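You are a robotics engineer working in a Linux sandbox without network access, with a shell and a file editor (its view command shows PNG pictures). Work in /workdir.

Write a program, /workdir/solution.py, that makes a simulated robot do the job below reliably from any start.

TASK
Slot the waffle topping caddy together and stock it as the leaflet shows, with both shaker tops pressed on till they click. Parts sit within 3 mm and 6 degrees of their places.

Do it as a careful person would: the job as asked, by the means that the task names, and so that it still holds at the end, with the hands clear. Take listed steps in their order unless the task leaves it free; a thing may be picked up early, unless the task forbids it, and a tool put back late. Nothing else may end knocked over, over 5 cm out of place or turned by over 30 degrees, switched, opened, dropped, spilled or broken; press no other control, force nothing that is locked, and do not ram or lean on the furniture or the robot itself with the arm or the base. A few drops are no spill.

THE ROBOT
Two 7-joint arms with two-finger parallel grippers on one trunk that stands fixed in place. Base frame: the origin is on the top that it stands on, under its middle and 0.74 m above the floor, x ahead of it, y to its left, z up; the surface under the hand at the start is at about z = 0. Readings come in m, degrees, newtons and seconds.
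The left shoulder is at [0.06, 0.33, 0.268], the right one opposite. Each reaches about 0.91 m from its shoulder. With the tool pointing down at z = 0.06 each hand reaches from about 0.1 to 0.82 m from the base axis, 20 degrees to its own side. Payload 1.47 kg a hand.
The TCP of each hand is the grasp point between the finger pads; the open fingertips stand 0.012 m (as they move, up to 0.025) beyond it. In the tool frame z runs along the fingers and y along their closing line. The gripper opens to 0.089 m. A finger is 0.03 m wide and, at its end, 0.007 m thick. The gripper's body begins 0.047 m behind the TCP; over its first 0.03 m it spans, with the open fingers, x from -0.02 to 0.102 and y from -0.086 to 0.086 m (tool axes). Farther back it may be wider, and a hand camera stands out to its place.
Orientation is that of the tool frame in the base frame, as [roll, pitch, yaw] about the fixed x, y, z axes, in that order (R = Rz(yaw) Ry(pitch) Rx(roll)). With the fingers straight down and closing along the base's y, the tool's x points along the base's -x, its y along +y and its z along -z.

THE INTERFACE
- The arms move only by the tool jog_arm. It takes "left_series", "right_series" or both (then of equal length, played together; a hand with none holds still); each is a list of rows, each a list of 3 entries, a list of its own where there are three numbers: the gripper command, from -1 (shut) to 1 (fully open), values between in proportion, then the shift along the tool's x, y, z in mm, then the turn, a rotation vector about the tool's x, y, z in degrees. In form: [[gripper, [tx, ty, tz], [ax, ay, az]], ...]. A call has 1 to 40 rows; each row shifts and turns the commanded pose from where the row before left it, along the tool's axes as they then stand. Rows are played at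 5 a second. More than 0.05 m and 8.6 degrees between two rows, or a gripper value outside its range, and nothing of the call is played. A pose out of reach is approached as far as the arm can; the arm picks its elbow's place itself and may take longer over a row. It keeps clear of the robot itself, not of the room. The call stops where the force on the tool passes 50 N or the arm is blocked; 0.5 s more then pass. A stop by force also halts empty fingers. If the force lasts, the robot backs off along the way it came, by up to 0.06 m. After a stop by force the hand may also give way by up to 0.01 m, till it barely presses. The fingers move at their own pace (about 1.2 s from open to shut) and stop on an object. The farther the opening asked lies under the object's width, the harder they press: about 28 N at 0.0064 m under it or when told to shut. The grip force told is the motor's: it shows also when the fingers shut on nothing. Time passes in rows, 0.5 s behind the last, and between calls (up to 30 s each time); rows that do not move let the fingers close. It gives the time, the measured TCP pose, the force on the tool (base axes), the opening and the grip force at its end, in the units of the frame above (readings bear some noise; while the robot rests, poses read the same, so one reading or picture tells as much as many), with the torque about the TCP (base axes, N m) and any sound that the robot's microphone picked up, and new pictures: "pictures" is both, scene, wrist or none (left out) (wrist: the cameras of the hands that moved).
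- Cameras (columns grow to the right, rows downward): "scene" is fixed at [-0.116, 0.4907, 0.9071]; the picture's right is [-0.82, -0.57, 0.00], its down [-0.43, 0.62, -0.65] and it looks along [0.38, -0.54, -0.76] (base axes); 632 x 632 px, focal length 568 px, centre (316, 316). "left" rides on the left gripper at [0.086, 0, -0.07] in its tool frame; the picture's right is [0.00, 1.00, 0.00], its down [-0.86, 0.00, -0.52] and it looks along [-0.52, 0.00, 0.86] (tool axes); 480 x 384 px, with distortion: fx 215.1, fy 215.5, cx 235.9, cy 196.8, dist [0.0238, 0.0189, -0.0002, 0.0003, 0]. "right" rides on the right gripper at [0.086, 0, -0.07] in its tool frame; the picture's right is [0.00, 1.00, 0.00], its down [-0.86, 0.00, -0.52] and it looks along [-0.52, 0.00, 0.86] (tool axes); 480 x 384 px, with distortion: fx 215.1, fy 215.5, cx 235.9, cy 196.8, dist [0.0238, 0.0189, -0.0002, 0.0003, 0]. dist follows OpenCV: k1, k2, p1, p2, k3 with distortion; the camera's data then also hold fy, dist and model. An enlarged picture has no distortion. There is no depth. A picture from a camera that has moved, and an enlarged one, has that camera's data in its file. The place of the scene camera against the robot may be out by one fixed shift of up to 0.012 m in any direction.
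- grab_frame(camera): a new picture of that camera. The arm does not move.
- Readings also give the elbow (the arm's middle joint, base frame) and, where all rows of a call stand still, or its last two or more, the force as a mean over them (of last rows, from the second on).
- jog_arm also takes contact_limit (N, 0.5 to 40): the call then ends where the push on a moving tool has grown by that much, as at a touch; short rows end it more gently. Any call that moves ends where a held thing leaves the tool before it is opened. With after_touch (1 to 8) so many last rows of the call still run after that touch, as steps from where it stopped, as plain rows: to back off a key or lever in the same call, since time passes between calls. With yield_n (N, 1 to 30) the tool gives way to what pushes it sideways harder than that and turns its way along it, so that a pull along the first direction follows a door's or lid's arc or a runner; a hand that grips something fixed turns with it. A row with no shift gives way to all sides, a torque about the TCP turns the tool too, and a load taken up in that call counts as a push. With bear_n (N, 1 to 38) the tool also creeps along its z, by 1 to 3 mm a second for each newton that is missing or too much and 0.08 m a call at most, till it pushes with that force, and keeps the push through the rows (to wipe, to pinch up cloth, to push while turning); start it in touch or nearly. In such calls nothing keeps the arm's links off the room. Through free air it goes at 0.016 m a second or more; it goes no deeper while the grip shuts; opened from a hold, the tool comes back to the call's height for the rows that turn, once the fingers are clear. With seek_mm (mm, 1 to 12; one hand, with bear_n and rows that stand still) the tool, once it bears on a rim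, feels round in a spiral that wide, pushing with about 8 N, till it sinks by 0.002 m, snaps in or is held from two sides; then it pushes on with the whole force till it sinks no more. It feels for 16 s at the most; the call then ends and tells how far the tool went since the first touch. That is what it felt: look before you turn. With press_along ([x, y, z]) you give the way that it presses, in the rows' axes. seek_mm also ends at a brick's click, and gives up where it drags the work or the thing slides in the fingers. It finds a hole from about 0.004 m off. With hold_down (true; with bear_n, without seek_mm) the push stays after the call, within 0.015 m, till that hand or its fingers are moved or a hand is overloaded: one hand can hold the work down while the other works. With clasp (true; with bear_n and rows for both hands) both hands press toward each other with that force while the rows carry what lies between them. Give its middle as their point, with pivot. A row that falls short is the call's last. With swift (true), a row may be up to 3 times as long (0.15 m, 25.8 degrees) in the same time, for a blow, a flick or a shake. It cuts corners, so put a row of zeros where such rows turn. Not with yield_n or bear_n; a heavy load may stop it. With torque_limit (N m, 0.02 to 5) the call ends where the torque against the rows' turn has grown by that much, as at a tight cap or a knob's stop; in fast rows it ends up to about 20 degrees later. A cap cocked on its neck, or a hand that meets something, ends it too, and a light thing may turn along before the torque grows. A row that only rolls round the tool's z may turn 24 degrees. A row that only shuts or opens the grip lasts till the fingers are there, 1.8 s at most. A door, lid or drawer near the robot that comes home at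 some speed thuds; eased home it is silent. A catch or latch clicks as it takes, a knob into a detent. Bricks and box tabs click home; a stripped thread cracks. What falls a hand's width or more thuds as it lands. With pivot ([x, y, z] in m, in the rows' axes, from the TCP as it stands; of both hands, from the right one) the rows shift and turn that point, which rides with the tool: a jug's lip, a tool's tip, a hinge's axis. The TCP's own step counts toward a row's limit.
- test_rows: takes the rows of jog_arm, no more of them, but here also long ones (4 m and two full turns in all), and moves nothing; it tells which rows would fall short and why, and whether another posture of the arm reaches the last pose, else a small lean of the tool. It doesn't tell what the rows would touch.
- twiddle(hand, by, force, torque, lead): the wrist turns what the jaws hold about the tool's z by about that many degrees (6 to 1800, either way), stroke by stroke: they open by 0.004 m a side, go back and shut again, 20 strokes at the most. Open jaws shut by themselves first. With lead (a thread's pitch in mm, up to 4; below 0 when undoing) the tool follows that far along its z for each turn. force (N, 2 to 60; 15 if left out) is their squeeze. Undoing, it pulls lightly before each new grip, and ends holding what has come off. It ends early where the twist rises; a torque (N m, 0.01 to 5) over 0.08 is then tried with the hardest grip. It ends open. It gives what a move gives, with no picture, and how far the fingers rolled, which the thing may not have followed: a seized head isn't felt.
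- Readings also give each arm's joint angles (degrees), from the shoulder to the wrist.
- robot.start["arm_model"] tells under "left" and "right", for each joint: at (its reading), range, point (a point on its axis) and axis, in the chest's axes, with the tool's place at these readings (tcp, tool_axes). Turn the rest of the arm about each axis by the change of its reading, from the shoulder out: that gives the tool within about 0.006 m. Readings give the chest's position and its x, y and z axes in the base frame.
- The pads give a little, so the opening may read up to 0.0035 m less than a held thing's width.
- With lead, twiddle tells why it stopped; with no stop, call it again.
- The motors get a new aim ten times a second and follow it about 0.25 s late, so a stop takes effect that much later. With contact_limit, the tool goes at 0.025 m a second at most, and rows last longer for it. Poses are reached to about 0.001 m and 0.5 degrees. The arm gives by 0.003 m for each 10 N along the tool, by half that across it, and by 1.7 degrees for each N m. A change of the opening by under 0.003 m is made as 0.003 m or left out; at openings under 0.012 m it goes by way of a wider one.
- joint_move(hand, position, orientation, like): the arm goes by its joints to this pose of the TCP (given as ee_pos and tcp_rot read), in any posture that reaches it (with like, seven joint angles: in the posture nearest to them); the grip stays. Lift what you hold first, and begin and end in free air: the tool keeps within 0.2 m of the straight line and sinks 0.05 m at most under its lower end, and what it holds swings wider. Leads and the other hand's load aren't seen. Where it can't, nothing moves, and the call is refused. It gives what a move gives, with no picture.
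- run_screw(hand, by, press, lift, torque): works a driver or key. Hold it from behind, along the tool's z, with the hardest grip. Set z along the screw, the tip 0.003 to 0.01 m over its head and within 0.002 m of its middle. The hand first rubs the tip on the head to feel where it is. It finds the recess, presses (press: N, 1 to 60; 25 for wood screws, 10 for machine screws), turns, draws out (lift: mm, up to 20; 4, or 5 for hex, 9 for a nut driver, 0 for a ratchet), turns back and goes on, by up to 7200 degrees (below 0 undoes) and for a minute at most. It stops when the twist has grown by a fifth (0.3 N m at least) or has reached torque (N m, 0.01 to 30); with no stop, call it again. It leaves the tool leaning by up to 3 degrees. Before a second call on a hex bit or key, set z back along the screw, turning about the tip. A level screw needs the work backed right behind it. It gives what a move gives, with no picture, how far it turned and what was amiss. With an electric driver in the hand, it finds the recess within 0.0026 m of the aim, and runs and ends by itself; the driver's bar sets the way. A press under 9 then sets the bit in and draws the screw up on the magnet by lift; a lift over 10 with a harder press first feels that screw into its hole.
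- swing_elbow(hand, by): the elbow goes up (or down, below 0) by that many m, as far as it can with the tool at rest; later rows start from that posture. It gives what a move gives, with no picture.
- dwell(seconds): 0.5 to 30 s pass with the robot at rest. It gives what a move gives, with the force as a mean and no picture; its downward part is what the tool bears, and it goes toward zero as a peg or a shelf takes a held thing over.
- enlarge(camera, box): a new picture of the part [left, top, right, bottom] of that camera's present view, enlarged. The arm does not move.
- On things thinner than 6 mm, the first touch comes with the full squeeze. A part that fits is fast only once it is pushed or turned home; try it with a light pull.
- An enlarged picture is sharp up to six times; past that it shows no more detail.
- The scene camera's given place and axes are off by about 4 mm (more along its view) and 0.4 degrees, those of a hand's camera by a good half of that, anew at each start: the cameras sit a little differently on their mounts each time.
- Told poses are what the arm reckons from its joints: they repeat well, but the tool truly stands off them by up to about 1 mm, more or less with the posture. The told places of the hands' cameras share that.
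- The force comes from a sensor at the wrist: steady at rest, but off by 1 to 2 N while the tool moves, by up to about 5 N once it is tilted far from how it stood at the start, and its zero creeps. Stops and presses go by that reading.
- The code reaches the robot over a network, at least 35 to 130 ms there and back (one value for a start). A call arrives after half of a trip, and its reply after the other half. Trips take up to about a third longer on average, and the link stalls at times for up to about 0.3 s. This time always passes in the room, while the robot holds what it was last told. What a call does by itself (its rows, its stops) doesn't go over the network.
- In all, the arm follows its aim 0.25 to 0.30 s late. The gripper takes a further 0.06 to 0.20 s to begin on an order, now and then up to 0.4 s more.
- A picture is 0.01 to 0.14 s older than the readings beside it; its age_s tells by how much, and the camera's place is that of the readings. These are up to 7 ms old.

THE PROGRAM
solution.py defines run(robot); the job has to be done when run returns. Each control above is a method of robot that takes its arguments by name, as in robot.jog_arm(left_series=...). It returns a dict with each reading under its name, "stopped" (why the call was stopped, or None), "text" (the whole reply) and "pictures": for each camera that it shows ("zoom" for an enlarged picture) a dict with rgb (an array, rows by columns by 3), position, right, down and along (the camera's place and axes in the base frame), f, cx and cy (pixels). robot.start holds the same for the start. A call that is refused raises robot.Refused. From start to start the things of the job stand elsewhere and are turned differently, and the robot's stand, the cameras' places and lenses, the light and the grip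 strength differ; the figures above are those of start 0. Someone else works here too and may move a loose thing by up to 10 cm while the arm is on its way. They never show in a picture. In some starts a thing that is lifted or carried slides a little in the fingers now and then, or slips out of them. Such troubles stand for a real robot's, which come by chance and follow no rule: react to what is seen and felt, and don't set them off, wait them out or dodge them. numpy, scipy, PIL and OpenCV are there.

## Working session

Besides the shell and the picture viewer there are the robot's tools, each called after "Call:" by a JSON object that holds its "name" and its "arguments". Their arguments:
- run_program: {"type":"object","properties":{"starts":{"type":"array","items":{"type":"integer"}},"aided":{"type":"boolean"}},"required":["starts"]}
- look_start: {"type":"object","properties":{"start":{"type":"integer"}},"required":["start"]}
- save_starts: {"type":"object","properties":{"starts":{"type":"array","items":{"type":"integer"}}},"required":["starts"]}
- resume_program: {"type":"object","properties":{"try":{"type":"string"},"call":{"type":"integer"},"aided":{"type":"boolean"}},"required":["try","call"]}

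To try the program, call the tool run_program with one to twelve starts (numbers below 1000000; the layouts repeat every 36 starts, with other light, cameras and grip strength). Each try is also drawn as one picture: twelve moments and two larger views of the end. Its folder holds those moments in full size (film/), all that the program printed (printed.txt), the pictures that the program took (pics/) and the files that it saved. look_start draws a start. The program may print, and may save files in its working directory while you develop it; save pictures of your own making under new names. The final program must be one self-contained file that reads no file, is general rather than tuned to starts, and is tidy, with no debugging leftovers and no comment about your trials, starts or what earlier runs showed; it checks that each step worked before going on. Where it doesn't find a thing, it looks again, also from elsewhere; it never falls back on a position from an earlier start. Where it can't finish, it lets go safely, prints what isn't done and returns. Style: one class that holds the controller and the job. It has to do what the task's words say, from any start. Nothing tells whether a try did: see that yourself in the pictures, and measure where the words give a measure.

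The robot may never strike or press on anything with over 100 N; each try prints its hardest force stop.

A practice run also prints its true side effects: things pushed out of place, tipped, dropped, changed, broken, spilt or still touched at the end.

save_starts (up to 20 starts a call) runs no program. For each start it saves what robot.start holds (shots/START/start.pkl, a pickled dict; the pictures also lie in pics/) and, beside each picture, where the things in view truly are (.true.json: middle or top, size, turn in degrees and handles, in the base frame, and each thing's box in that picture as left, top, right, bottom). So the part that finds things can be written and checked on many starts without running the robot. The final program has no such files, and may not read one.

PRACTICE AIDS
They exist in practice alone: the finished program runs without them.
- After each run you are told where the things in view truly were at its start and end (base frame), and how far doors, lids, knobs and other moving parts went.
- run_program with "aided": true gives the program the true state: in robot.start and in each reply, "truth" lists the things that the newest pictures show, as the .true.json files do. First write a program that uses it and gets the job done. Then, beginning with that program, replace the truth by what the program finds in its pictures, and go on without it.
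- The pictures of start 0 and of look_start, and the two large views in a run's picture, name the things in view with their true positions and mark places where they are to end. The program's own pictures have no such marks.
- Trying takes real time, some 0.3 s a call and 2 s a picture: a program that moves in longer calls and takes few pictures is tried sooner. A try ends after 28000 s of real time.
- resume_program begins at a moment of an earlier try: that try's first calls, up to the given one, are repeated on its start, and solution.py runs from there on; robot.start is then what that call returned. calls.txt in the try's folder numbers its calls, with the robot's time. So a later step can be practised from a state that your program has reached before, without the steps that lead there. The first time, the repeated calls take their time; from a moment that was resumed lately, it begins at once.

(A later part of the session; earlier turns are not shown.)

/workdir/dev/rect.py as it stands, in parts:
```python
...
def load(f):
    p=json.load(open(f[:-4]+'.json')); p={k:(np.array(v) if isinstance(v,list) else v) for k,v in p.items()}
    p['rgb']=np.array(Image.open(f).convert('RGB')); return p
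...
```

```bash
cd /workdir && cat src/50_job.py
```

```text
    # ---------------------------------------------------------------- handling

    @staticmethod
    def hover_height(thing):
        """How far over its grip the hand stands to look at a thing."""
        return height_of(thing.kind) - GRIPS[thing.kind][2] + 25

    @staticmethod
    def sight_height(thing):
        """How far over its seat a part is held while the seat is measured."""
        return {"top": 75, "sign": 40}.get(thing.kind, ENTRY[thing.kind] + 12)

    def crowded_by_board(self, thing):
        """The way from the handle board to a divider that stands so close that the knuckles don't fit between."""
        board = self.things["board"]
        if thing.kind == "divider" and not board.placed:
            offset = carried(inverse(thing.pose), board.pose[:3, 3])
            if abs(offset[1]) < 75 and abs(offset[0]) < 100:
                return -np.sign(offset[1]) * thing.pose[:3, 1]
        return None

    def choose(self, thing, goals, hands):
        """Brings the hand that can best take a thing to one of its goals over the thing, and returns how it will do so."""
        options = self.options(thing, goals, hands)
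        hover = self.hover_height(thing) + 70 * (self.crowded_by_board(thing) is not None)
        for hand in dict.fromkeys(option.hand for option in options):
            own = [(option, thing.pose @ frame(yaw=option.spin) @ option.grasp) for option in options if option.hand == hand]
            self.use(hand)
            self.overlook(hand, thing.pose, np.clip(self.polar(hand, own[0][1])[2], -120, 120))
            self.set_fingers(hand, self.opening_for(thing))
            takes = {}
            for option, pick in own[:80]:
                there, key = self.way_to(hand, shifted(pick, z=hover)), (option.spin, option.lean)
                if key not in takes:
                    takes[key] = self.reaches(hand, [*there, pick])
                if not takes[key]:
                    continue
                over = shifted(option.goal, z=self.sight_height(thing)) @ option.grasp
                onward = self.route(hand, shifted(pick, z=20), over, self.envelope(hand, option.grasp, thing.kind), self.prisms((thing.name,)))
                if self.reaches(hand, [*there, pick, *onward, option.goal @ option.grasp]):
                    self.go(hand, there)
                    return option
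        return None

    def confirm(self, hand, thing, play):
        """Makes sure that a thing still stands within some play of where it was last seen."""
        before = thing.pose
        thing.lost = not self.locate(hand, thing)
        if thing.lost or apart(thing.pose, before) > play:
            raise RuntimeError(f"the {thing.name} has moved")

    def grip(self, hand, thing, option):
        """Takes a thing by going straight down over it."""
        def pick():
            return thing.pose @ frame(yaw=option.spin) @ option.grasp

        self.settle(hand, shifted(pick(), z=self.hover_height(thing) - 15), np.zeros(3), 0.8)
        self.confirm(hand, thing, 2.5)
        if not self.move(hand, [pick()], 5, contact_limit=5):
            raise RuntimeError(f"something is in the way of the {thing.name}")
        self.shut_on(hand, thing, option)

    def grip_beside_board(self, hand, thing, option, away):
        """Takes a divider next to the handle board: tilted away, so that a knuckle passes the handle's bar."""
        pick = thing.pose @ frame(yaw=option.spin) @ option.grasp

        def tilted(angle, about):
            return frame(*about) @ turn(*np.cross((0, 0, 1), away) * angle) @ frame(*-about) @ pick

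        self.wait(1.5)
        self.confirm(hand, thing, 2.5)
        self.opening[hand] = 15
        steep = tilted(12, carried(pick, (0, 0, tip_reach(6))) + (0, 0, 8))
        self.go(hand, [shifted(steep, *away * 12 + (0, 0, 80)), shifted(steep, *away * 12 + (0, 0, 22))], 15)
        self.settle(hand, shifted(steep, z=21), np.array([0, 0, tip_reach(6)]), 0.8)
        if not self.move(hand, [shifted(steep, z=5), tilted(4, thing.pose[:3, 3])], 4, contact_limit=5):
            self.move(hand, [shifted(steep, z=21), shifted(steep, *away * 12 + (0, 0, 22))], 8)
            raise RuntimeError(f"something is in the way of the {thing.name}")
        self.shut_on(hand, thing, option)
        self.go(hand, [self.aim[hand] @ frame(z=-20)], 5)
        self.go(hand, [shifted(self.aim[hand], *away * 14 + (0, 0, 12)), shifted(pick, *away * 24 + (0, 0, 45))], 8)

    def shut_on(self, hand, thing, option):
        self.set_fingers(hand, 0)
        if abs(self.gap(hand) - GRIPS[thing.kind][0] + 1) > 3.2:
            raise RuntimeError(f"the {hand} hand missed the {thing.name}")
        centred = self.tool(hand) @ inverse(option.grasp)
        x, _, z = carried(inverse(centred), thing.pose[:3, 3])
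        thing.pose, thing.placed, self.load[hand] = centred @ frame(x, 0, z), False, thing
        # A squeezed thing looks displaced; by how much is seen while it still stands.
        seen = self.see_load(hand) if thing.kind in ROUND else None
        thing.distortion = np.eye(4) if seen is None else inverse(thing.pose) @ seen

    def take(self, thing, goals, hands):
        """Picks a thing up so that it can be set at one of its goals, and returns how; None if no arm can do both."""
        option = self.choose(thing, goals, hands)
        if option:
            self.confirm(option.hand, thing, 8)
            away = self.crowded_by_board(thing)
            if away is None:
                self.grip(option.hand, thing, option)
                self.lift(option.hand, 20)
            else:
                self.grip_beside_board(option.hand, thing, option, away)
        return option

    def release(self, hand):
        thing, self.load[hand] = self.load[hand], None
        self.set_fingers(hand, GRIPS[thing.kind][0] + (5.5 if thing.kind in ROUND else 9))
        self.lift(hand, self.hover_height(thing), 8)

    def set_down(self, hand, spots):
        """Stands what a hand holds on the table, at the first of some spots that it can reach."""
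        thing = self.load[hand]
        grasp = inverse(thing.pose) @ self.tool(hand)
        for spot in spots:
            way = self.way_to(hand, shifted(spot, z=20) @ grasp)
            if self.clearance(carried(spot @ grasp, self.hand_points(60)), self.prisms((thing.name,))) > 3 and self.reaches(hand, way + [spot @ grasp]):
                self.go(hand, way)
                self.lower(hand, 35, 2, 4)
                thing.pose = frame(*thing.pose[:2, 3], 0, bearing(thing.pose[:, 0]))
                return self.release(hand)
        raise RuntimeError(f"there is no room to set the {thing.name} down")

    def let_go(self):
        """Empties the hand that is in use, gently, and takes it up."""
        hand = self.hand
        thing = self.load[hand]
        if thing:
            with suppress(RuntimeError):
                self.set_down(hand, sorted(self.free_spots(thing, 3), key=lambda spot: self.strain(hand, spot @ inverse(thing.pose) @ self.tool(hand))))
        if self.load[hand]:
            with suppress(RuntimeError):
                self.lower(hand, 300, 5, 4)
            thing.lost, self.load[hand] = True, None
        if self.opening[hand] == 0:
            self.set_fingers(hand, self.gap(hand) + 8)
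        self.move(hand, [at_height(self.aim[hand], max(self.aim[hand][2, 3], 200))], 10)

    # --------------------------------------------------------------------- job

    def seats(self, thing):
        """What a part goes into, and the poses in the frame of that in which the part is in its place."""
        if thing.name in DIVIDERS:
            return self.things["base"], [frame(GROOVE_X * DIVIDERS[thing.name], 0, FLOOR, yaw) for yaw in (90, -90)]
        if thing.name in STOCK:
            _, _, column, row = STOCK[thing.name]
            return self.things["base"], [frame(column * CELL_X, row * CELL_Y, FLOOR, 90 * row)]
        if thing.name in TOPS:
            return self.things[TOPS[thing.name]], [frame(z=TOP_SEAT, yaw=yaw) for yaw in (0, 30, -30)]
        if thing.name == "sign":
            return self.things["board"], [frame(z=SIGN_SEAT, yaw=yaw) for yaw in (0, 180)]
        return self.things["base"], [frame(z=FLOOR, yaw=yaw) for yaw in (0, 180)]

    def sight(self, hand, thing, anchor, seat):
        """Holds a part over its seat and measures both; returns the seat's pose and how the part is held."""
        base = self.things["base"]
        for _ in range(3):
            grasp = inverse(thing.pose) @ self.tool(hand)
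            self.go(hand, self.way_to(hand, shifted(anchor.pose @ seat, z=self.sight_height(thing)) @ grasp))
            grasp, before = self.measure_grasp(hand), base.pose
            if not self.locate(hand, base, 5, 2):
                base.lost = True
                self.search(base)
            elif apart(base.pose, before) < 4 and anchor is base:
                return base.pose @ seat, grasp
            elif apart(base.pose, before) < 4:
                play = (3, 3, 0, 0, 0, 0) if anchor.kind in ROUND else (0, 1.5, 0, 1, 0, 1)
                pose, quality = self.refine(self.look_at(hand, anchor), anchor, play)
                return (pose if quality >= GOOD_FIT[anchor.kind] else anchor.pose) @ seat, grasp
        raise RuntimeError("the base doesn't stay in its place")

    def insert(self, hand, thing, anchor, seat):
        """Lowers a held part into its seat, feeling for the way in with light taps."""
        entry = ENTRY[thing.kind]
        for x, y in TAPS:
            goal, grasp = self.sight(hand, thing, anchor, seat)

            def height():
                return (self.tool(hand) @ inverse(grasp))[2, 3] - goal[2, 3]

            self.settle(hand, shifted(goal @ frame(x, y), z=entry + 4) @ grasp, inverse(grasp)[:3, 3])
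            if self.lower(hand, 12 if thing.kind == "board" else 8.5, 1, 3):
                if height() < 12 or self.lower(hand, height() - 4, 3, 8):
                    self.lower(hand, height() + 4, 1, 5)
                if height() < 3.5:
                    return
            self.lift(hand, entry + 8 - height(), 5)
        raise RuntimeError(f"the {thing.name} doesn't go in")

    def press(self, top):
        """Presses a shaker top with the shut fingertips, harder and harder until it clicks."""
        hand = self.hand
        self.set_fingers(hand, 0)
        poses = [frame(*top.pose[:2, 3], FLOOR + TOP_SEAT + height_of("top") + tip_reach(0), yaw) @ pointing_down(0) for yaw in range(0, 360, 15)]
        poses.sort(key=lambda pose: self.strain(hand, pose) + norm(rotation_vector(inverse(pose) @ self.aim[hand])) / 100)
        ways = (self.way_to(hand, shifted(pose, z=10)) for pose in poses[:8])
        way = next((way for way in ways if self.reaches(hand, way + [shifted(way[-1], z=-20)])), None)
        if way is None:
            raise RuntimeError(f"the {top.name} is out of reach for pressing")
        self.go(hand, way)
        self.lower(hand, 16, 1.5, 4)
        clicked = False
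        for force in (10, 16, 22, 28, 33, 38):
            self.move(hand, [self.aim[hand]] * 5, bear_n=force)
            clicked = any("snap" in line or "click" in line for line in self.reading["text"].split("\n") if line.startswith("heard"))
            if clicked:
                break
        self.aim[hand] = self.tool(hand)
        self.lift(hand, 50)
        if not clicked:
            raise RuntimeError(f"the {top.name} didn't click")

    def free(self, thing):
        """Moves a part that is hard to get at to where there is room round it."""
        if thing.kind == "divider" and thing.pose[2, 3] == REST_FLOOR:
            return self.slide_rest(thing)
        option = self.take(thing, self.free_spots(thing, 3), HANDS)
        if option:
            self.set_down(option.hand, [option.goal])

    def slide_rest(self, divider):
        """Draws the rest a little away from the robot by the handle board that stands in it."""
        board = self.things["board"]
        away = min((divider.pose[:2, 3] - axis for axis, _ in self.columns()), key=norm)
        shift = frame(*away / norm(away) * self.rest_play)
        option = self.rest_play and self.choose(board, [shift @ board.pose @ frame(yaw=yaw) for yaw in (0, 180)], self.calibrated)
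        if option:
            self.confirm(option.hand, board, 8)
            self.grip(option.hand, board, option)
            self.rest_play = 0
            for thing in (self.things[name] for name in ("rest", *DIVIDERS)):
                thing.pose = thing.pose if thing.placed else shift @ thing.pose
            self.go(option.hand, [shift @ self.aim[option.hand]], 2)
            self.release(option.hand)

    def make_room(self):
        """Frees the parts that would be hard to get at when their turn comes, with the caddy grown up beside them."""
        parts = [self.things[name] for name in STEPS]
        poses, hemmed_in = [thing.pose for thing in parts], []
        for thing in parts:
            anchor, seats = self.seats(thing)
            options = self.options(thing, [anchor.pose @ seat for seat in seats], self.calibrated)
            if not options or options[0].cost > 18:
                hemmed_in.append(thing)
            thing.pose = anchor.pose @ seats[0]
        for thing, pose in zip(parts, poses):
            thing.pose = pose
        for thing in hemmed_in:
            self.attempt(thing, self.free)

    def bring(self, thing):
        """Takes a part from where it stands and puts it in its place."""
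        anchor, seats = self.seats(thing)
        option = self.take(thing, [anchor.pose @ seat for seat in seats], self.calibrated)
        if option is None:
            self.free(thing)
            raise RuntimeError(f"no arm could bring the {thing.name} to its place in one go")
        seat = inverse(anchor.pose) @ option.goal
        self.insert(option.hand, thing, anchor, seat)
        thing.pose, thing.placed = anchor.pose @ seat, True
        self.release(option.hand)

    def check(self, thing):
        """Makes sure by sight that a part sits in its place."""
        self.locate(self.hand, self.things["base"], 4, 1.5)
        seat = thing.pose
        seen = self.locate(self.hand, thing, 5, 2)
        if not seen or apart(thing.pose, seat) > (1.9 if thing.name in (*STOCK, "sign") else 3.5):
            thing.placed, thing.lost = False, not seen
            raise RuntimeError(f"the {thing.name} isn't in its place")
        thing.pose = seat

    def fit(self, thing):
        """Does one step of the leaflet."""
        if not thing.placed:
            self.bring(thing)
        self.check(thing)
        if thing.name in TOPS:
            self.press(thing)

    def attempt(self, thing, action):
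        """Does something with a part, and tries again where it goes wrong."""
        for _ in range(7):
            try:
                if thing.lost:
                    self.search(thing)
                return action(thing)
            except RuntimeError as trouble:
                print(f"Trying again, as {trouble}.")
                self.let_go()
        raise RuntimeError(f"all attempts with the {thing.name} failed")

    def work(self):
        """Does the job, or as much of it as can be done."""
        remaining = list(STEPS)
        try:
            self.take_stock()
            self.make_room()
            for name in STEPS:
                self.attempt(self.things[name], self.fit)
                if name in TOPS:
                    del self.things[name]
                    self.things[TOPS[name]].kind = "capped"
                    self.attempt(self.things[TOPS[name]], self.fit)
                remaining.remove(name)
        except (RuntimeError, self.robot.Refused) as trouble:
            print(f"Stopped, as {trouble}. Not done: {', '.join(remaining)}.")
        for hand in HANDS:
            self.park(hand)


def run(robot):
    CaddyJob(robot).work()
```

```bash
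cd /workdir && cat dev/build.py dev/ed.py dev/x5.py dev/x_rec.py dev/x_aid.py dev/sm.py dev/rv.py dev/v2.py dev/t10.py dev/t11.py; du -sh runs/* | tail -40; ls runs/022_start41
```

```text
"""usage: build.py [extra dev files...]  -> solution.py"""
import sys, glob
src = ''.join(open(f).read() for f in sorted(glob.glob('/workdir/src/*.py')))
for f in sys.argv[1:]:
    src += '\n\n' + open('/workdir/dev/' + f).read()
compile(src, 'solution.py', 'exec')
open('/workdir/solution.py', 'w').write(src)
print(src.count('\n'), 'lines')
def sub(p,a,b):
    p='/workdir/'+(p if '/' in p else 'src/'+p); s=open(p).read(); assert s.count(a)==1,(p,s.count(a),a); open(p,'w').write(s.replace(a,b))
def between(p,a,b,new):
    p='/workdir/'+(p if '/' in p else 'src/'+p); s=open(p).read(); i=s.index(a); k=s.index(b,i+1) if b else len(s); open(p,'w').write(s[:i]+new+s[k:])
import traceback as _tb
def _r(a,n=1): return np.round(np.asarray(a,float),n).tolist()
class Dev(CaddyJob):
    """logs only; the truth is never used for acting"""
    T=[]
    def L(self,*a): LOG(f"{self.reading['time_s']:.0f}",*a)
    def look(self,hand,points=None):
        v=super().look(hand,points); self.T=self.robot.calls[-1][2].get('truth') or []
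        v.n=sum(c[0]=='enlarge' for c in self.robot.calls)-1
        STATE[v.n]=(copy.deepcopy(self.things),copy.deepcopy(self.mount_error),dict(self.table_colour),v.gap); return v
    def terr(self,thing,pose):
        c=[t for t in self.T if NAMES.get(t['name'])==thing.kind.replace('capped','shaker')]
        if not c: return ''
        mid=carried(pose,(0,0,{'bottle':130,'capped':86}.get(thing.kind,height_of(thing.kind))/2))
        t=min(c,key=lambda t:norm(np.array(t['centre'])*1000-mid)); e=(mid-np.array(t['centre'])*1000)@self.tool(self.hand)[:3,:3]
        return f"err {_r(e)}"+(f" {wrapped(bearing(pose[:,0])-t['yaw'],180):.1f}" if thing.kind not in ROUND else '')+(f" TILT {t['tilt']}" if t['tilt'] else '')
    def refine(self,view,thing,spread,about=0.):
        p,q=super().refine(view,thing,spread,about); d=inverse(thing.pose)@p
        FITS.append((view.n,thing.name,thing.pose,spread,about,p,q))
        self.L(f" #{view.n}",view.hand[0],'held' if about else 'see',thing.name,f"q{q:.2f} d",_r(d[:3,3]),_r(rotation_vector(d)),self.terr(thing,p)); return p,q
    def calibrate(self,hand):
        super().calibrate(hand); e=self.mount_error[hand]; self.L('CAL',hand,hand in self.calibrated,_r(e[:3,3],2),_r(rotation_vector(e),2))
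    def choose(self,thing,goals,hands):
        o=super().choose(thing,goals,hands)
        self.L('CHOOSE',thing.name,o and (o.hand,round(float(o.cost),1),o.spin,'lean',round(np.degrees(np.arcsin(o.grasp[2,0])))),_r(thing.pose[:2,3],0)); return o
    def lower(self,hand,depth,stride,limit):
        z=self.aim[hand][2,3]; f=super().lower(hand,depth,stride,limit); t=self.load[hand]
        self.L('  lower',round(depth,1),limit,'free' if f else f'STOP after {z-self.tool(hand)[2,3]:.1f}',t and f'foot {t.pose[2,3]:.1f}' or f'z {self.tool(hand)[2,3]:.1f}'); return f
    def move(self,hand,way,stride=40.,**o):
        try: return super().move(hand,way,stride,**o)
        finally:
            r=self.reading; h=[l for l in r['text'].split('\n') if l.startswith('heard')]
            if 'bear_n' in o or h or (r['stopped'] and 'changed by as much' not in r['stopped']): self.L('  move',o,h,r[hand+'_contact_force'],round(self.tool(hand)[2,3],1),(r['stopped'] or '')[:110])
    def let_go(self):
        self.L('TROUBLE',_tb.format_exc().strip().split('\n')[-1]); super().let_go()
    def search(self,thing): self.L('SEARCH',thing.name); super().search(thing)
    def fit(self,thing): super().fit(thing); self.L('DONE',thing.name)
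    def free(self,thing): self.L('FREE',thing.name); super().free(thing)
    def sight(self,hand,thing,anchor,seat): self.goal=super().sight(hand,thing,anchor,seat); return self.goal
    def insert(self,hand,thing,anchor,seat):
        super().insert(hand,thing,anchor,seat); e=inverse(self.goal[0])@self.tool(hand)@inverse(self.goal[1]); self.L('  MISS',thing.name,_r(e[:3,3]),_r(rotation_vector(e)))
    def park(self,hand):
        if 'sign' in self.things and self.things['sign'].placed and not getattr(self,'ended',0):
            self.ended=1; self.overlook(self.hand,self.things['base'].pose); self.look_at(self.hand,self.things['base'],30); LOG('END',self.T)
        super().park(hand)
import copy
STATE={}; FITS=[]
def run(robot):
    robot=Rec(robot); j=Dev(robot)
    import builtins; pr=builtins.print
    globals()['print']=lambda *a:(LOG('PRINT',*a),None if a[0].startswith('Trying') else pr(*a))
    try: j.work()
    except Exception as e: LOG(_tb.format_exc()[-1500:]); pr('CRASH',repr(e))
    _pickle.dump((STATE,FITS),open('state.pkl','wb')); robot.save()
import time as _time, pickle as _pickle
_LOG=[]
def LOG(*a):
    _LOG.append(' '.join(str(x) for x in a))
    with open('log.txt','a') as f: f.write(_LOG[-1]+'\n')
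def _strip(r):
    r=dict(r)
    if r.get('pictures'): r['pictures']={k:{a:b for a,b in p.items() if a!='rgb'} for k,p in r['pictures'].items()}
    return r
class Rec:
    def __init__(s,robot): s.robot=robot; s.start=robot.start; s.Refused=robot.Refused; s.calls=[]; s.t=_time.time()
    def __getattr__(s,name):
        f=getattr(s.robot,name)
        def call(**k):
            t=_time.time()
            try: r=f(**k)
            except s.Refused as e:
                s.calls.append((name,k,str(e),_time.time()-t,len(_LOG))); LOG('REFUSED',name,str(e)[:150]); raise
            s.calls.append((name,k,_strip(r),_time.time()-t,len(_LOG))); return r
        return call
    def save(s):
        _pickle.dump((_strip(s.start),s.calls),open('rec.pkl','wb'))
        T={}
        for c in s.calls: T[c[0]]=T.get(c[0],0)+c[3]
        LOG('WALL',round(_time.time()-s.t),{k:(sum(c[0]==k for c in s.calls),round(v)) for k,v in T.items()})
NAMES={'cross divider':'divider','handle board':'board','toppings sign':'sign','shaker top':'top','caddy base':'base','divider rest':'rest','leaflet':'leaflet',
 'sugar shaker':'shaker','cinnamon shaker':'shaker','strawberry sauce bottle':'bottle','caramel sauce bottle':'bottle','sprinkles jar':'jar','blueberry jar':'jar'}
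def tpose(t): return frame(t['centre'][0]*1000,t['centre'][1]*1000,t['foot_top_z'][0]*1000,t['yaw'])
"""sm.py RUNPREFIX : compact summary"""
import sys,glob,re,ast,numpy as np
def end(T):
    b=[t for t in T if t['name']=='caddy base']
    if not b: return 'no base'
    b=b[0]; a=np.radians(b['yaw']); Rm=np.array([[np.cos(a),np.sin(a)],[-np.sin(a),np.cos(a)]]); o=[]
    W={'strawberry':[(-65,31.3)],'blueberry':[(0,31.3)],'caramel':[(65,31.3)],'sugar':[(-65,-31.3)],'sprinkles':[(0,-31.3)],'cinnamon':[(65,-31.3)],'shaker':[(-65,-31.3),(65,-31.3)],'cross':[(-32.5,0),(32.5,0)],'handle':[(0,0)],'toppings':[(0,0)]}
    for t in T:
        k=t['name'].split()[0]
        if k in W:
            p=Rm@(np.array(t['centre'][:2])-b['centre'][:2])*1000; e=min((p-w for w in W[k]),key=np.linalg.norm)
            o.append(f"{k[:4]} {e[0]:.1f},{e[1]:.1f} z{t['foot_top_z'][0]*1000:.0f}"+(f" T{t['tilt']}" if t['tilt'] else '')+('!!' if np.linalg.norm(e)>2.4 else ''))
    return ' | '.join(o)
for d in sorted(glob.glob('/workdir/runs/'+sys.argv[1]+'*')):
    try: L=open(d+'/log.txt').read().split('\n')
    except Exception: print(d,'no log'); continue
    print('==',d.split('/')[-1],'done',sum(' DONE ' in l for l in L),'taps',sum('lower 8.5 3 STOP' in l or 'lower 12 3 STOP' in l for l in L),[l.split()[0] for l in L if l[:1].isdigit()][-1],'s',[l.split()[1] for l in L if l.startswith('WALL')])
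    last=None
    for l in L:
        if re.search(r'TROUBLE|FREE|SEARCH|Stopped|Error|thud|CAL \w+ False',l) and not l.startswith('PRINT Trying'):
            l=l.replace('RuntimeError: ','')
            if l.split(' ',1)[-1]!=last: print('  ',l[:130])
            last=l.split(' ',1)[-1]
        if l.startswith('END'): print('  ',end(ast.literal_eval(l[4:])))
"""replay helpers: R=Run(dir); j,v=R.at(n)"""
exec(open('/workdir/dev/off.py').read())
import copy
class Run:
    def __init__(s,d):
        s.d=d; s.st,s.C=loadrun(d); s.STATE,s.FITS=pickle.load(open(d+'/state.pkl','rb'))
        s.E=[(i,c) for i,c in enumerate(s.C) if c[0]=='enlarge']
    def at(s,n):
        i,c=s.E[n]; j=job(s.st); things,me,tc,gap=s.STATE[n]
        j.things=copy.deepcopy(things); j.mount_error=copy.deepcopy(me); j.table_colour=tc
        for k in range(i,-1,-1):
            if isinstance(s.C[k][2],dict) and 'left_ee_pos' in s.C[k][2] and s.C[k][0] not in('enlarge','test_rows'): j.reading=s.C[k][2]; break
        j.hand=c[1]['camera']; v=j.view(j.hand,rgb(c[2]['pictures']['zoom'])); v.gap=gap; v.truth=c[2].get('truth') or []; v.n=n
        return j,v
    def fits(s,n): return [f for f in s.FITS if f[0]==n]
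def truth_of(v,thing,pose):
    c=[t for t in v.truth if NAMES.get(t['name'])==thing.kind.replace('capped','shaker')]
    if not c: return None
    return min(c,key=lambda t:norm(np.array(t['centre'])*1000-carried(pose,(0,0,height_of(thing.kind)/2))))
"""v2.py RUN n n n ... : overlay of the fits"""
exec(open('/workdir/dev/rv.py').read())
R=Run('/workdir/runs/'+sys.argv[1]); ims=[]
for a in sys.argv[2:]:
    if '_' in a: R=Run('/workdir/runs/'+a); continue
    n=int(a); j,v=R.at(n); F=R.fits(n)
    if not F: ims.append(cv2.putText(v.rgb.astype(np.uint8).copy(),f'#{n}',(4,14),0,.5,(255,255,0),1)); continue
    _,name,p0,spread,about,p,q=F[-1]; th=j.things[name]
    ims.append(draw(j,v,th,p,f'#{n} {name} q{q:.2f}'))
print(ims[0].shape); sheet([cv2.resize(i,(640,512)) for i in ims],3 if len(ims)>4 else 2)
exec(open('/workdir/dev/rv.py').read())
import collections
D=collections.defaultdict(list); H=collections.defaultdict(list)
for d in sorted(glob.glob('/workdir/runs/02[02]_*')):
    R=Run(d); F=R.FITS
    for a,b in zip(F,F[1:]):
        if a[1]=='base' and a[3][0]==4 and b[3][0]==5 and b[6]>.3:
            row=[]
            for zf in (0,2.5):
                P=[]
                for f in (a,b):
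                    j,v=R.at(f[0]); th=j.things[f[1]]; th.pose=f[5]; sp=list(f[3]); sp[0]=sp[1]=2; sp[2]=zf
                    p,q=j.refine(v,th,sp); t=truth_of(v,th,p)
                    P.append(((p[:3,3]-tpose(t)[:3,3])@j.tool(j.hand)[:3,:3]) if t else np.zeros(3))
                row+=[*(P[1]-P[0])[:2],P[1][2],P[0][2]]
            D[th.kind].append(row)
    for f in F:
        if f[4] and f[1] in('sign','board',*DIVIDERS):
            j,v=R.at(f[0]); th=j.things[f[1]]; t=truth_of(v,th,f[5]); H[(d[-11:],j.hand[0],th.kind)].append((f[5][:3,3]-tpose(t)[:3,3])@j.tool(j.hand)[:3,:3])
for k,v in D.items(): v=np.array(v); print(k,len(v),'fixed mean',v[:,:2].mean(0),'sd',v[:,:2].std(0),'| free mean',v[:,4:].mean(0),'sd',v[:,4:].std(0))
for kind in('divider','board','sign'):
    v=np.array([np.mean(x,0) for k,x in H.items() if k[2]==kind]); print('held',kind,len(v),v.mean(0),v.std(0))
exec(open('/workdir/dev/rv.py').read())
out=[]; res=[]
for d in sorted(glob.glob('/workdir/runs/022_*'))[:7]:
    R=Run(d); fitted={f[0] for f in R.FITS}; first=min(f[0] for f in R.FITS if f[4]) if any(f[4] for f in R.FITS) else 0
    for hand in HANDS:
        ns=[n for n in range(13,first) if n not in fitted and R.E[n][1][1]['camera']==hand and 0<R.STATE[n][3]<25]
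        if len(ns)<6: continue
        j,_=R.at(ns[-1]+1); V=[R.at(n)[1] for n in ns]; base=j.things['base']; base.pose=R.STATE[ns[-1]][0]['base'].pose; S=np.zeros(2)
        def placing(v): return base.pose@frame(*v[:2],0,v[2])@np.diag([1+(S[0]+v[9])/102.5,1+(S[1]+v[10])/66.5,1,1]), j.mount_error[hand]@nudge(v[3:9])
        e0=j.mount_error[hand].copy()
        for _ in range(3):
            v,q=j.match(V,base,placing,(5,5,2,3,3,3,.3,.3,.3,2,2),search=False)
            base.pose=base.pose@frame(*v[:2],0,v[2]); j.mount_error[hand]=j.mount_error[hand]@nudge(v[3:9]); S+=v[9:]
        P=placing(np.zeros(11))[0]; o={}
        for w in V:
            m=j.measure(w,base,P,1.2); sup=m.strength*np.exp(-(m.offset/max(.6*m.scale,.9))**2/2); k=sup.argmax(1); off=m.offset[np.arange(len(k)),k]/m.scale; good=sup.max(1)>.4
            for p,f in zip(m.points[good],off[good]):
                key=('in' if abs(p[0])<99 and abs(p[1])<63 else 'out')+('x' if abs(p[0]) in(102.5,94.5) else 'y')+('T' if p[2]>47.9 else 'B' if p[2]<.1 else 'V'); o.setdefault(key,[]).append(f)
        print(d[-7:],hand[0],len(ns),'S',S,'q',round(q,2),'dcam',(inverse(e0)@j.mount_error[hand])[:3,3],{k:round(float(np.median(x)),2) for k,x in sorted(o.items()) if len(x)>60})
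1.2M	runs/015_start0
1.3M	runs/016_start0
2.5M	runs/017_start37
2.6M	runs/017_start39
2.1M	runs/017_start42
2.8M	runs/017_start43
2.7M	runs/017_start46
2.7M	runs/017_start51
1.4M	runs/017_start58
2.0M	runs/017_start70
1.3M	runs/018_start0
3.2M	runs/019_start0
1.9M	runs/019_start38
1.9M	runs/019_start39
4.0M	runs/020_start36
1.7M	runs/020_start38
3.8M	runs/020_start39
1.8M	runs/020_start40
1.7M	runs/020_start41
3.9M	runs/020_start42
3.7M	runs/020_start43
1.7M	runs/020_start44
1.7M	runs/020_start45
1.8M	runs/020_start46
1.8M	runs/021_start1
1.9M	runs/021_start2
1.7M	runs/021_start3
1.7M	runs/021_start4
2.0M	runs/021_start5
1.9M	runs/021_start6
4.0M	runs/022_start37
3.9M	runs/022_start38
3.8M	runs/022_start40
3.7M	runs/022_start41
3.7M	runs/022_start42
4.1M	runs/022_start43
3.9M	runs/022_start44
4.5M	runs/022_start45
2.8M	runs/022_start58
3.7M	runs/022_start70
calls.txt
film.png
log.txt
printed.txt
rec.pkl
solution.py
state.pkl
```

View /workdir/start0/pics/000_scene.png

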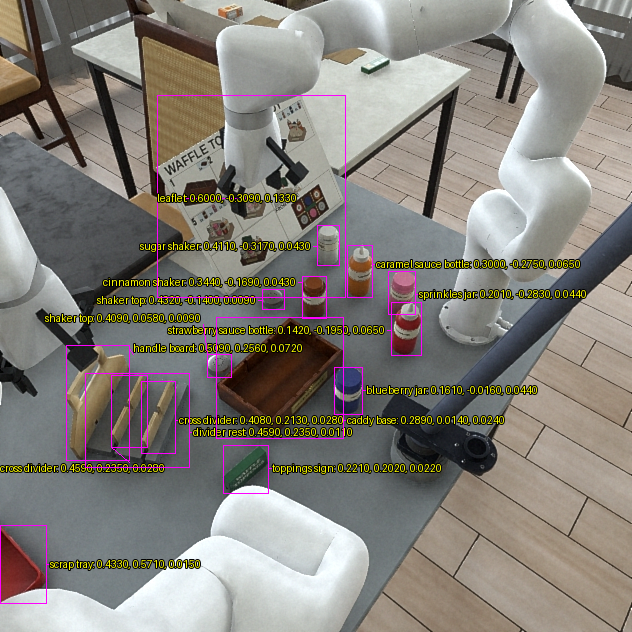

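```bash
cd /workdir && cat dev/off.py dev/t8.py dev/t9.py dev/x6.py dev/x_lay.py; ls shots | wc -l; ls shots/0 shots/0/pics; ls tmp pics | head -30; df -h /workdir | tail -1; nproc
```

```text
"""offline helpers"""
import sys; sys.path.insert(0,"/workdir/dev")
import sys,os,glob,pickle,subprocess,numpy as np,cv2,types
from PIL import Image
np.set_printoptions(precision=2,suppress=True,linewidth=200)
src=''.join(open(f).read() for f in sorted(glob.glob('/workdir/src/*.py')))
exec(compile(src,'/workdir/tmp/built.py','exec'),globals()); open('/workdir/tmp/built.py','w').write(src)
exec(open('/workdir/dev/x_aid.py').read(),globals())
COL={'base':'brown','divider':'wood','board':'wood','sign':'green','cinnamon':'brown','strawberry':'red','caramel':'orange','sprinkles':'pink','blueberry':'blue'}
def loadrun(d):
    st,C=pickle.load(open(d+'/rec.pkl','rb'))
    F=sorted(glob.glob(d+'/pics/*.png'),key=lambda f:int(f.split('/')[-1].split('_')[0]))
    for h in st['pictures']: st['pictures'][h]['rgb']=np.array(Image.open(f'{d}/pics/000_{h}.png').convert('RGB'))
    F=[f for f in F if not f.split('/')[-1].startswith('000')]; k=0
    for c in C:
        if isinstance(c[2],dict) and c[2].get('pictures'):
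            for p in c[2]['pictures'].values():
                if k<len(F): p['file']=F[k]
                k+=1
    return st,C
def rgb(p):
    p=dict(p); p['rgb']=np.array(Image.open(p['file']).convert('RGB')); return p
def job(st,cls=None):
    return (cls or CaddyJob)(types.SimpleNamespace(start=st))
def draw(j,v,thing,pose,tag='',lowest=0):
    im=v.rgb.astype(np.uint8).copy(); m=thing.kind!='top' and j.measure(v,thing,pose,1.5)
    if thing.kind=='top':
        a=np.arange(0,6.28,.1); cv2.polylines(im,[j.pixels(v,carried(inverse(j.camera(v))@pose,np.c_[9.1*np.cos(a),9.1*np.sin(a),0*a+17])).round().astype(np.int32)],True,(0,255,0))
    if m:
        sup=(m.strength*np.exp(-(m.offset/max(.4*m.scale,.9))**2/2)).max(1)
        for p,s in zip(m.at,sup): cv2.circle(im,(int(round(p[0])),int(round(p[1]))),1,(0,255,0) if s>.4 else (255,255,0) if s>.15 else (255,0,255),-1)
    cv2.putText(im,tag,(4,14),0,.5,(255,255,0),1); return im
def sheet(ims,cols,out='/workdir/tmp/a.png',scale=1):
    ims=list(ims)
    while len(ims)%cols: ims.append(ims[0]*0)
    im=np.vstack([np.hstack(ims[i:i+cols]) for i in range(0,len(ims),cols)])
    if scale!=1: im=cv2.resize(im,None,fx=scale,fy=scale,interpolation=cv2.INTER_AREA)
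    Image.fromarray(im).save(out)
exec(open('/workdir/dev/rv.py').read()); exec(open('/workdir/dev/x_lay.py').read())
L=pickle.load(open('/workdir/dev/layouts.pkl','rb')); st,_=loadrun('/workdir/runs/020_start36')
for s in map(int,sys.argv[1:]) if sys.argv[1:] else range(36):
    j=job(st); setup(j,L[s]); out=[]
    hands=[h for h in HANDS if j.polar(h,j.things['base'].pose)[1]<640]
    for name in STEPS:
        th=j.things[name]; anchor,seats=j.seats(th); O=j.options(th,[anchor.pose@x for x in seats],hands)
        r=[j.polar(h,th.pose)[1] for h in HANDS]
        if not O or O[0].cost>11 or min(r)<175:
            b={h:next((f"{o.cost:.0f}/l{np.degrees(np.arcsin(o.grasp[2,0])):.0f}/t{j.polar(h,th.pose@frame(yaw=o.spin)@o.grasp)[2]:.0f}" for o in O if o.hand==h),'-') for h in HANDS}
            out.append(f"{name}(r {r[0]:.0f},{r[1]:.0f}; L {b['left']} R {b['right']})"+('' if O else ' NONE'))
        th.pose=anchor.pose@seats[0]; th.placed=True
        if name in TOPS: del j.things[name]; j.things[TOPS[name]].kind='capped'
    print(s,len(hands),'; '.join(out),flush=True)
exec(open('/workdir/dev/rv.py').read()); exec(open('/workdir/dev/x_lay.py').read())
L=pickle.load(open('/workdir/dev/layouts.pkl','rb')); st,_=loadrun('/workdir/runs/020_start36'); ims=[]
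for s in map(int,sys.argv[1:]):
    j=job(st); setup(j,L[s]); c=j.things['base'].pose[:2,3]; c=(200,c[1]*1.0+(130 if s==22 else -30))
    y,x=np.mgrid[0:440,0:640]; P=np.c_[c[0]+(220-y.ravel())*1.2,c[1]+(320-x.ravel())*1.2,0*x.ravel()]
    pr=j.prisms(); b,a=j.separation(P,pr); h=np.max(np.where(b<0,pr[:,-1],0),1).reshape(x.shape)
    im=cv2.applyColorMap(np.clip(h*1.7+20*(h>0),0,255).astype(np.uint8),cv2.COLORMAP_VIRIDIS)[...,::-1].copy()
    for t in j.things.values(): cv2.putText(im,t.name[:12],(int(320-(t.pose[1,3]-c[1])/1.2)-30,int(220-(t.pose[0,3]-c[0])/1.2)),0,.4,(255,255,255),1)
    cv2.putText(im,str(s),(5,20),0,.7,(255,255,0),2); im[0]=255; im[:,0]=255; ims.append(im)
sheet(ims,2)
class Dry(CaddyJob):
    def go(self,hand,way,stride=40.): pass
def run(robot):
    idx=int(round(robot.start['right_ee_pos'][1]*1e4))
    robot=Rec(robot); j=Dry(robot)
    j.bare_table=np.zeros((431,243)); j.bare_table[30:400,50:180]=200
    part=PARTS.get(idx) 
    LOG(idx,part)
    for s in part or []:
        setup(j,LAYS[s]); base=j.things['base']; out=[]
        j.calibrated=[h for h in HANDS if j.polar(h,base.pose)[1]<640]
        def f(o): return o and f"{o.hand[0]}{o.cost:.0f}/l{o.lean}"
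        def free(th):
            n=len(robot.calls)
            if th.kind=='divider':
                b=j.things['board']; away=min((th.pose[:2,3]-a for a,_ in j.columns()),key=norm); sh=frame(*away/norm(away)*40)
                o=j.choose(b,[sh@b.pose@frame(yaw=y) for y in(0,180)],j.calibrated)
                if o:
                    for k in('rest','board',*DIVIDERS):
                        if not j.things[k].placed: j.things[k].pose=sh@j.things[k].pose
            else:
                o=j.choose(th,j.free_spots(th,3),HANDS)
                if o: th.pose=o.goal
            out.append(f"FREE {th.name} {f(o)} n{len(robot.calls)-n}")
        j.free=free; j.make_room()
        for name in STEPS:
            th=j.things[name]; anchor,seats=j.seats(th); G=[anchor.pose@x for x in seats]; O=j.options(th,G,j.calibrated)
            if not O or O[0].cost>8.5 or min(j.polar(h,th.pose)[1] for h in HANDS)<200 or norm(th.pose[:2,3])<170:
                n=len(robot.calls); o=j.choose(th,G,j.calibrated); n=len(robot.calls)-n
                if not o or n>6: out.append(f"{name} {f(o)} n{n}")
                if not o: free(th); o=j.choose(th,G,j.calibrated); out.append(f"then {f(o)}")
            th.pose=G[0]; th.placed=True
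            if name in TOPS: del j.things[name]; j.things[TOPS[name]].kind='capped'
        LOG('LAY',s,'; '.join(out))
    robot.save()
LONG={'board':'handle board','sign':'toppings sign','base':'caddy base','leaflet':'leaflet','strawberry bottle':'strawberry sauce bottle','caramel bottle':'caramel sauce bottle'}
def setup(j,T):
    for k in list(j.things):
        if j.things[k].kind not in('post','arm'): del j.things[k]
    g=lambda n:[t for t in T if t['name']==n]
    for name,kind in [('base','base'),('leaflet','leaflet'),('board','board'),('sign','sign')]+[(n,v[0]) for n,v in STOCK.items()]:
        t=g(LONG.get(name,name))
        if name=='leaflet': t=sorted(t,key=lambda t:t['centre'][1])
        j.add(name,kind,tpose(t[0]) if t else frame(400,-100))
    b=j.things['board'].pose
    for n,t in zip(DIVIDERS,sorted(g('cross divider'),key=lambda t:-apart(tpose(t),b))): j.add(n,'divider',tpose(t))
    for n,t in zip(TOPS,g('shaker top')): j.add(n,'top',tpose(t))
    j.add('rest','rest',at_height(j.things['second divider'].pose,0))
36
shots/0:
pics
start.pkl

shots/0/pics:
000_left.json
000_left.png
000_left.true.json
000_right.json
000_right.png
000_right.true.json
000_scene.json
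000_scene.png
000_scene.true.json
pics:

tmp:
a.png
b.png
built.py
lay.png
m0.png
m1.png
m2.png
m3.png
/dev/vda        252G  1.9G   80G   3% /
2
```

```bash
cd /workdir && python dev/sm.py 022; grep -n -B12 -A6 'slipped' runs/022_start41/log.txt | cut -c1-200 | head -60
```

```text
== 022_start37 done 14 taps 6 785 s ['1765']
   130 CAL left False [0.0, 0.0, 0.0] [0.0, 0.0, 0.0]
   130 FREE second shaker top
   686 TROUBLE the second shaker top has moved
   690 SEARCH second shaker top
   cros 0.4,0.4 z8 | cros 0.6,-0.5 z8 | hand 0.0,0.0 z8 | topp 1.0,-0.1 z128 | suga -0.6,-0.0 z8 | cinn 0.2,1.3 z8 | stra -0.0,0.7 z8 | cara -0.4,0.1 z8 | spri -0.3,0.2 z8 | blue 0.4,0.8 z8 | shak -0.6,-0.0 z83 | shak 0.2,1.3 z83
== 022_start38 done 14 taps 5 810 s ['1843']
   cros 0.4,0.8 z8 | cros 0.6,0.3 z8 | hand 1.0,0.1 z8 | topp 1.0,0.1 z128 | suga -1.0,0.6 z8 | cinn 1.4,-1.1 z8 | stra 0.6,1.3 z8 | cara 2.0,-0.6 z8 | spri -0.9,1.2 z8 | blue 0.8,0.8 z8 | shak 1.4,-1.1 z83 | shak -1.0,0.6 z83
== 022_start40 done 14 taps 0 744 s ['1621']
   526 TROUBLE the cinnamon shaker has moved
   528 SEARCH cinnamon shaker
   cros 0.5,-0.6 z8 | cros 1.5,-0.4 z8 | hand 1.0,-1.0 z8 | topp 0.0,-1.0 z128 | suga -0.5,0.2 z8 | cinn 2.6,-0.5 z8!! | stra 0.4,0.6 z8 | cara 1.5,-1.1 z8 | spri -0.4,-0.7 z8 | blue 0.4,0.7 z8 | shak -0.5,0.2 z83 | shak 2.6,-0.5 z83!!
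== 022_start41 done 4 taps 0 746 s ['1453']
   378   move {} ['heard: thud'] [-0.1, -0.1, -0.4] 245.5 stopped in row 14 (right hand): the held thing left the tool; the commanded
   378 TROUBLE the strawberry bottle slipped out of the right hand
   380 SEARCH strawberry bottle
   438 TROUBLE the strawberry bottle can't be found
   440 SEARCH strawberry bottle
   499 TROUBLE the strawberry bottle can't be found
   501 SEARCH strawberry bottle
   561 TROUBLE the strawberry bottle can't be found
   563 SEARCH strawberry bottle
   625 TROUBLE the strawberry bottle can't be found
   628 SEARCH strawberry bottle
   686 TROUBLE the strawberry bottle can't be found
   688 SEARCH strawberry bottle
   746 TROUBLE the strawberry bottle can't be found
   PRINT Stopped, as all attempts with the strawberry bottle failed. Not done: strawberry bottle, caramel bottle, sprinkles jar, suga
== 022_start42 done 14 taps 4 747 s ['1672']
   124 CAL left False [0.0, 0.0, 0.0] [0.0, 0.0, 0.0]
   124 FREE first shaker top
   cros -0.6,-0.1 z8 | cros -0.4,0.2 z8 | hand 0.0,0.0 z8 | topp 0.0,0.0 z128 | suga 0.0,-0.2 z8 | cinn -0.4,0.6 z8 | stra -0.5,0.5 z8 | cara -1.0,0.2 z8 | spri -1.7,0.3 z8 | blue -1.3,-0.1 z8 | shak -0.4,0.6 z83 | shak 0.0,-0.2 z83
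== 022_start43 done 14 taps 2 840 s ['1808']
   192 FREE second shaker top
   233 FREE sign
   569 TROUBLE the sugar shaker has moved
   571 SEARCH sugar shaker
   cros 0.4,-0.3 z8 | cros 0.5,-0.7 z8 | hand 1.0,-0.1 z8 | topp 1.0,-0.1 z128 | suga 0.2,-1.4 z8 | cinn 0.3,-2.2 z8 | stra -0.4,0.2 z8 | cara -0.3,-0.6 z8 | spri 0.4,0.2 z8 | blue -0.4,-1.2 z8 | shak 0.2,-1.4 z83 | shak 0.3,-2.2 z83
== 022_start44 done 14 taps 4 792 s ['1680']
   471 TROUBLE the left hand missed the caramel bottle
   cros -0.6,0.5 z8 | cros -0.3,0.6 z8 | hand 0.0,0.0 z8 | topp -0.9,1.1 z128 | suga 0.4,-0.1 z8 | cinn 0.1,0.3 z8 | stra -0.0,0.7 z8 | cara -0.3,1.1 z8 | spri -0.3,0.2 z8 | blue -0.6,0.9 z8 | shak 0.1,0.3 z83 | shak 0.4,-0.1 z83
== 022_start45 done 13 taps 1 982 s ['2109']
   778 TROUBLE the sign isn't in its place
   PRINT Stopped, as all attempts with the sign failed. Not done: sign.
== 022_start58 done 1 taps 3 431 s ['887']
   196 FREE first divider
   327 TROUBLE the left arm fell short
   PRINT Stopped, as all attempts with the second divider failed. Not done: second divider, board, blueberry jar, strawberry bottle, 
== 022_start70 done 0 taps 0 630 s ['1198']
   119 CAL left False [0.0, 0.0, 0.0] [0.0, 0.0, 0.0]
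   119 FREE second shaker top
   136 TROUBLE the second shaker top has moved
   140 SEARCH second shaker top
   152 FREE second shaker top
   171   move {} ['heard: thud, thud'] [-0.1, 0.1, 0.4] 127.0 stopped in row 24 (right hand): the held thing left the tool; the comma
   171 TROUBLE the second shaker top slipped out of the right hand
   172   move {} ['heard: thud'] [0.0, -0.3, 0.3] 126.9 
   174 SEARCH second shaker top
   261 TROUBLE the second shaker top can't be found
   263 SEARCH second shaker top
   358 TROUBLE the second shaker top can't be found
   359 SEARCH second shaker top
   452 TROUBLE the second shaker top can't be found
   453 SEARCH second shaker top
   539 TROUBLE the second shaker top can't be found
   541 SEARCH second shaker top
   630 TROUBLE the second shaker top can't be found
   PRINT Stopped, as all attempts with the second shaker top failed. Not done: first divider, second divider, board, blueberry jar, s
60-348   lower 8.5 3 free foot 49.9
61-351   lower 37.9 8 free foot 12.3
62-354   lower 8.3 5 STOP after 3.8 foot 8.3
63-354   MISS blueberry jar [0.3, 0.5, 0.3] [0.5, 0.2, -0.3]
64-358  #70 r see base q0.86 d [-0.1, -0.2, 0.0] [0.0, 0.0, -0.0] err [0.7, 0.5, -0.0] 0.1
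65-358  #71 r see blueberry jar q0.48 d [0.6, 0.8, 0.0] [0.0, 0.0, -0.0] err [0.5, -0.2, 0.5]
66-358 DONE blueberry jar
67-366 CHOOSE strawberry bottle ('right', 3.9, 300, 'lean', 0) [499.0, -469.0]
68-366  #72 r see strawberry bottle q0.49 d [-0.3, 0.5, 0.0] [0.0, 0.0, 0.0] err [1.6, 0.6, -0.0]
69-367  #73 r see strawberry bottle q0.47 d [0.3, -0.1, 0.0] [0.0, 0.0, 0.0] err [1.8, 0.4, -0.0]
70-373  #74 r held strawberry bottle q0.58 d [-3.4, -0.1, -2.7] [0.0, 0.2, 0.0] err [-1.2, 0.6, 2.7]
71-378   move {} ['heard: thud'] [-0.1, -0.1, -0.4] 245.5 stopped in row 14 (right hand): the held thing left the tool; the commanded pose is now the measured one
72:PRINT Trying again, as the strawberry bottle slipped out of the right hand.
73:378 TROUBLE RuntimeError: the strawberry bottle slipped out of the right hand
74-380 SEARCH strawberry bottle
75-PRINT Trying again, as the strawberry bottle can't be found.
76-438 TROUBLE RuntimeError: the strawberry bottle can't be found
77-440 SEARCH strawberry bottle
78-PRINT Trying again, as the strawberry bottle can't be found.
79-499 TROUBLE RuntimeError: the strawberry bottle can't be found
```

```bash
cd /workdir && cp -r src tmp/src_ctx4 && python - <<'E'
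import pickle,collections,numpy as np
L=pickle.load(open('dev/layouts.pkl','rb'))
D=collections.defaultdict(list)
for s in range(36):
    for t in L[s]: D[t['name']].append(t['centre']+[t['foot_top_z'][1]])
for k,v in D.items():
    v=np.array(v); print(k,len(v),'x',v[:,0].min(),v[:,0].max(),'y',v[:,1].min(),v[:,1].max(),'top',v[:,3].max())
print(L[0][0])
st,C=pickle.load(open('runs/022_start41/rec.pkl','rb'))
for c in C[::-1]:
    if isinstance(c[2],dict):
        t=[t for t in c[2].get('truth') or [] if 'straw' in t['name']]
        if t: print(t); break
print(st['arm_model']['right'])
E
```

```text
cross divider 72 x 0.146 0.473 y -0.169 0.481 top 0.051
handle board 36 x 0.256 0.517 y -0.195 0.497 top 0.139
toppings sign 36 x 0.019 0.606 y -0.457 0.396 top 0.044
sugar shaker 36 x 0.081 0.532 y -0.738 0.11 top 0.086
cinnamon shaker 35 x 0.127 0.504 y -0.506 0.256 top 0.086
strawberry sauce bottle 36 x 0.047 0.498 y -0.694 -0.012 top 0.13
caramel sauce bottle 36 x 0.087 0.5 y -0.711 0.162 top 0.13
sprinkles jar 35 x 0.069 0.485 y -0.846 0.011 top 0.087
blueberry jar 36 x 0.051 0.498 y -0.674 0.182 top 0.087
shaker top 72 x -0.012 0.505 y -0.687 0.226 top 0.017
divider rest 36 x 0.201 0.473 y -0.169 0.481 top 0.021
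leaflet 36 x 0.539 0.676 y -0.668 -0.028 top 0.265
caddy base 36 x 0.253 0.318 y -0.413 0.203 top 0.048
scrap tray 18 x 0.302 0.458 y 0.158 0.758 top 0.03
cereal stirrer 4 x 0.379 0.399 y 0.335 0.6 top 0.02
portion wheel 6 x 0.176 0.292 y 0.375 0.821 top 0.052
cracked portion wheel 3 x 0.572 0.592 y 0.409 0.515 top 0.052
baffle plate 3 x 0.202 0.231 y 0.674 0.768 top 0.02
cereal hopper 2 x 0.375 0.403 y 0.666 0.766 top 0.11
thumb nut 7 x 0.138 0.266 y 0.192 0.769 top 0.016
{'name': 'cross divider', 'centre': [0.408, 0.213, 0.028], 'size': [0.124, 0.006, 0.046], 'yaw': -67.0, 'tilt': 0, 'foot_top_z': [0.005, 0.051], 'box': [123, 92, 210, 139]}
[{'name': 'strawberry sauce bottle', 'centre': [0.477, -0.334, 0.024], 'size': [0.048, 0.048, 0.13], 'yaw': -3.0, 'tilt': 90, 'foot_top_z': [-0.009, 0.057]}]
{'at': [60.16, -46.99, -34.68, 130.1, -24.59, 91.12, -145.5], 'range': [[-175.0, 175.0], [-116.0, 118.0], [-175.0, 175.0], [-3.0, 181.0], [-175.0, 175.0], [-95.0, 178.0], [-175.0, 175.0]], 'point': [[0.06, -0.33, 0.0], [0.06, -0.33, 0.0], [-0.0466, -0.5158, 0.1999], [-0.006, -0.5051, 0.2315], [0.2937, -0.3394, 0.3089], [0.2937, -0.3394, 0.3089], [0.3565, -0.2964, 0.212]], 'axis': [[0.0, 0.0, 1.0], [-0.8674, 0.4976, 0.0], [-0.3638, -0.6342, 0.6822], [-0.5201, 0.7459, 0.4161], [0.8254, 0.5641, 0.0205], [-0.5643, 0.8256, 0.0001], [0.0006, 0.0005, -1.0]], 'slides': [False, False, False, False, False, False, False], 'tcp': [0.3566, -0.2964, 0.0622], 'tool_axes': [[-1.0, 0.0025, -0.0006], [0.0025, 1.0, 0.0005], [0.0006, 0.0005, -1.0]]}
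```

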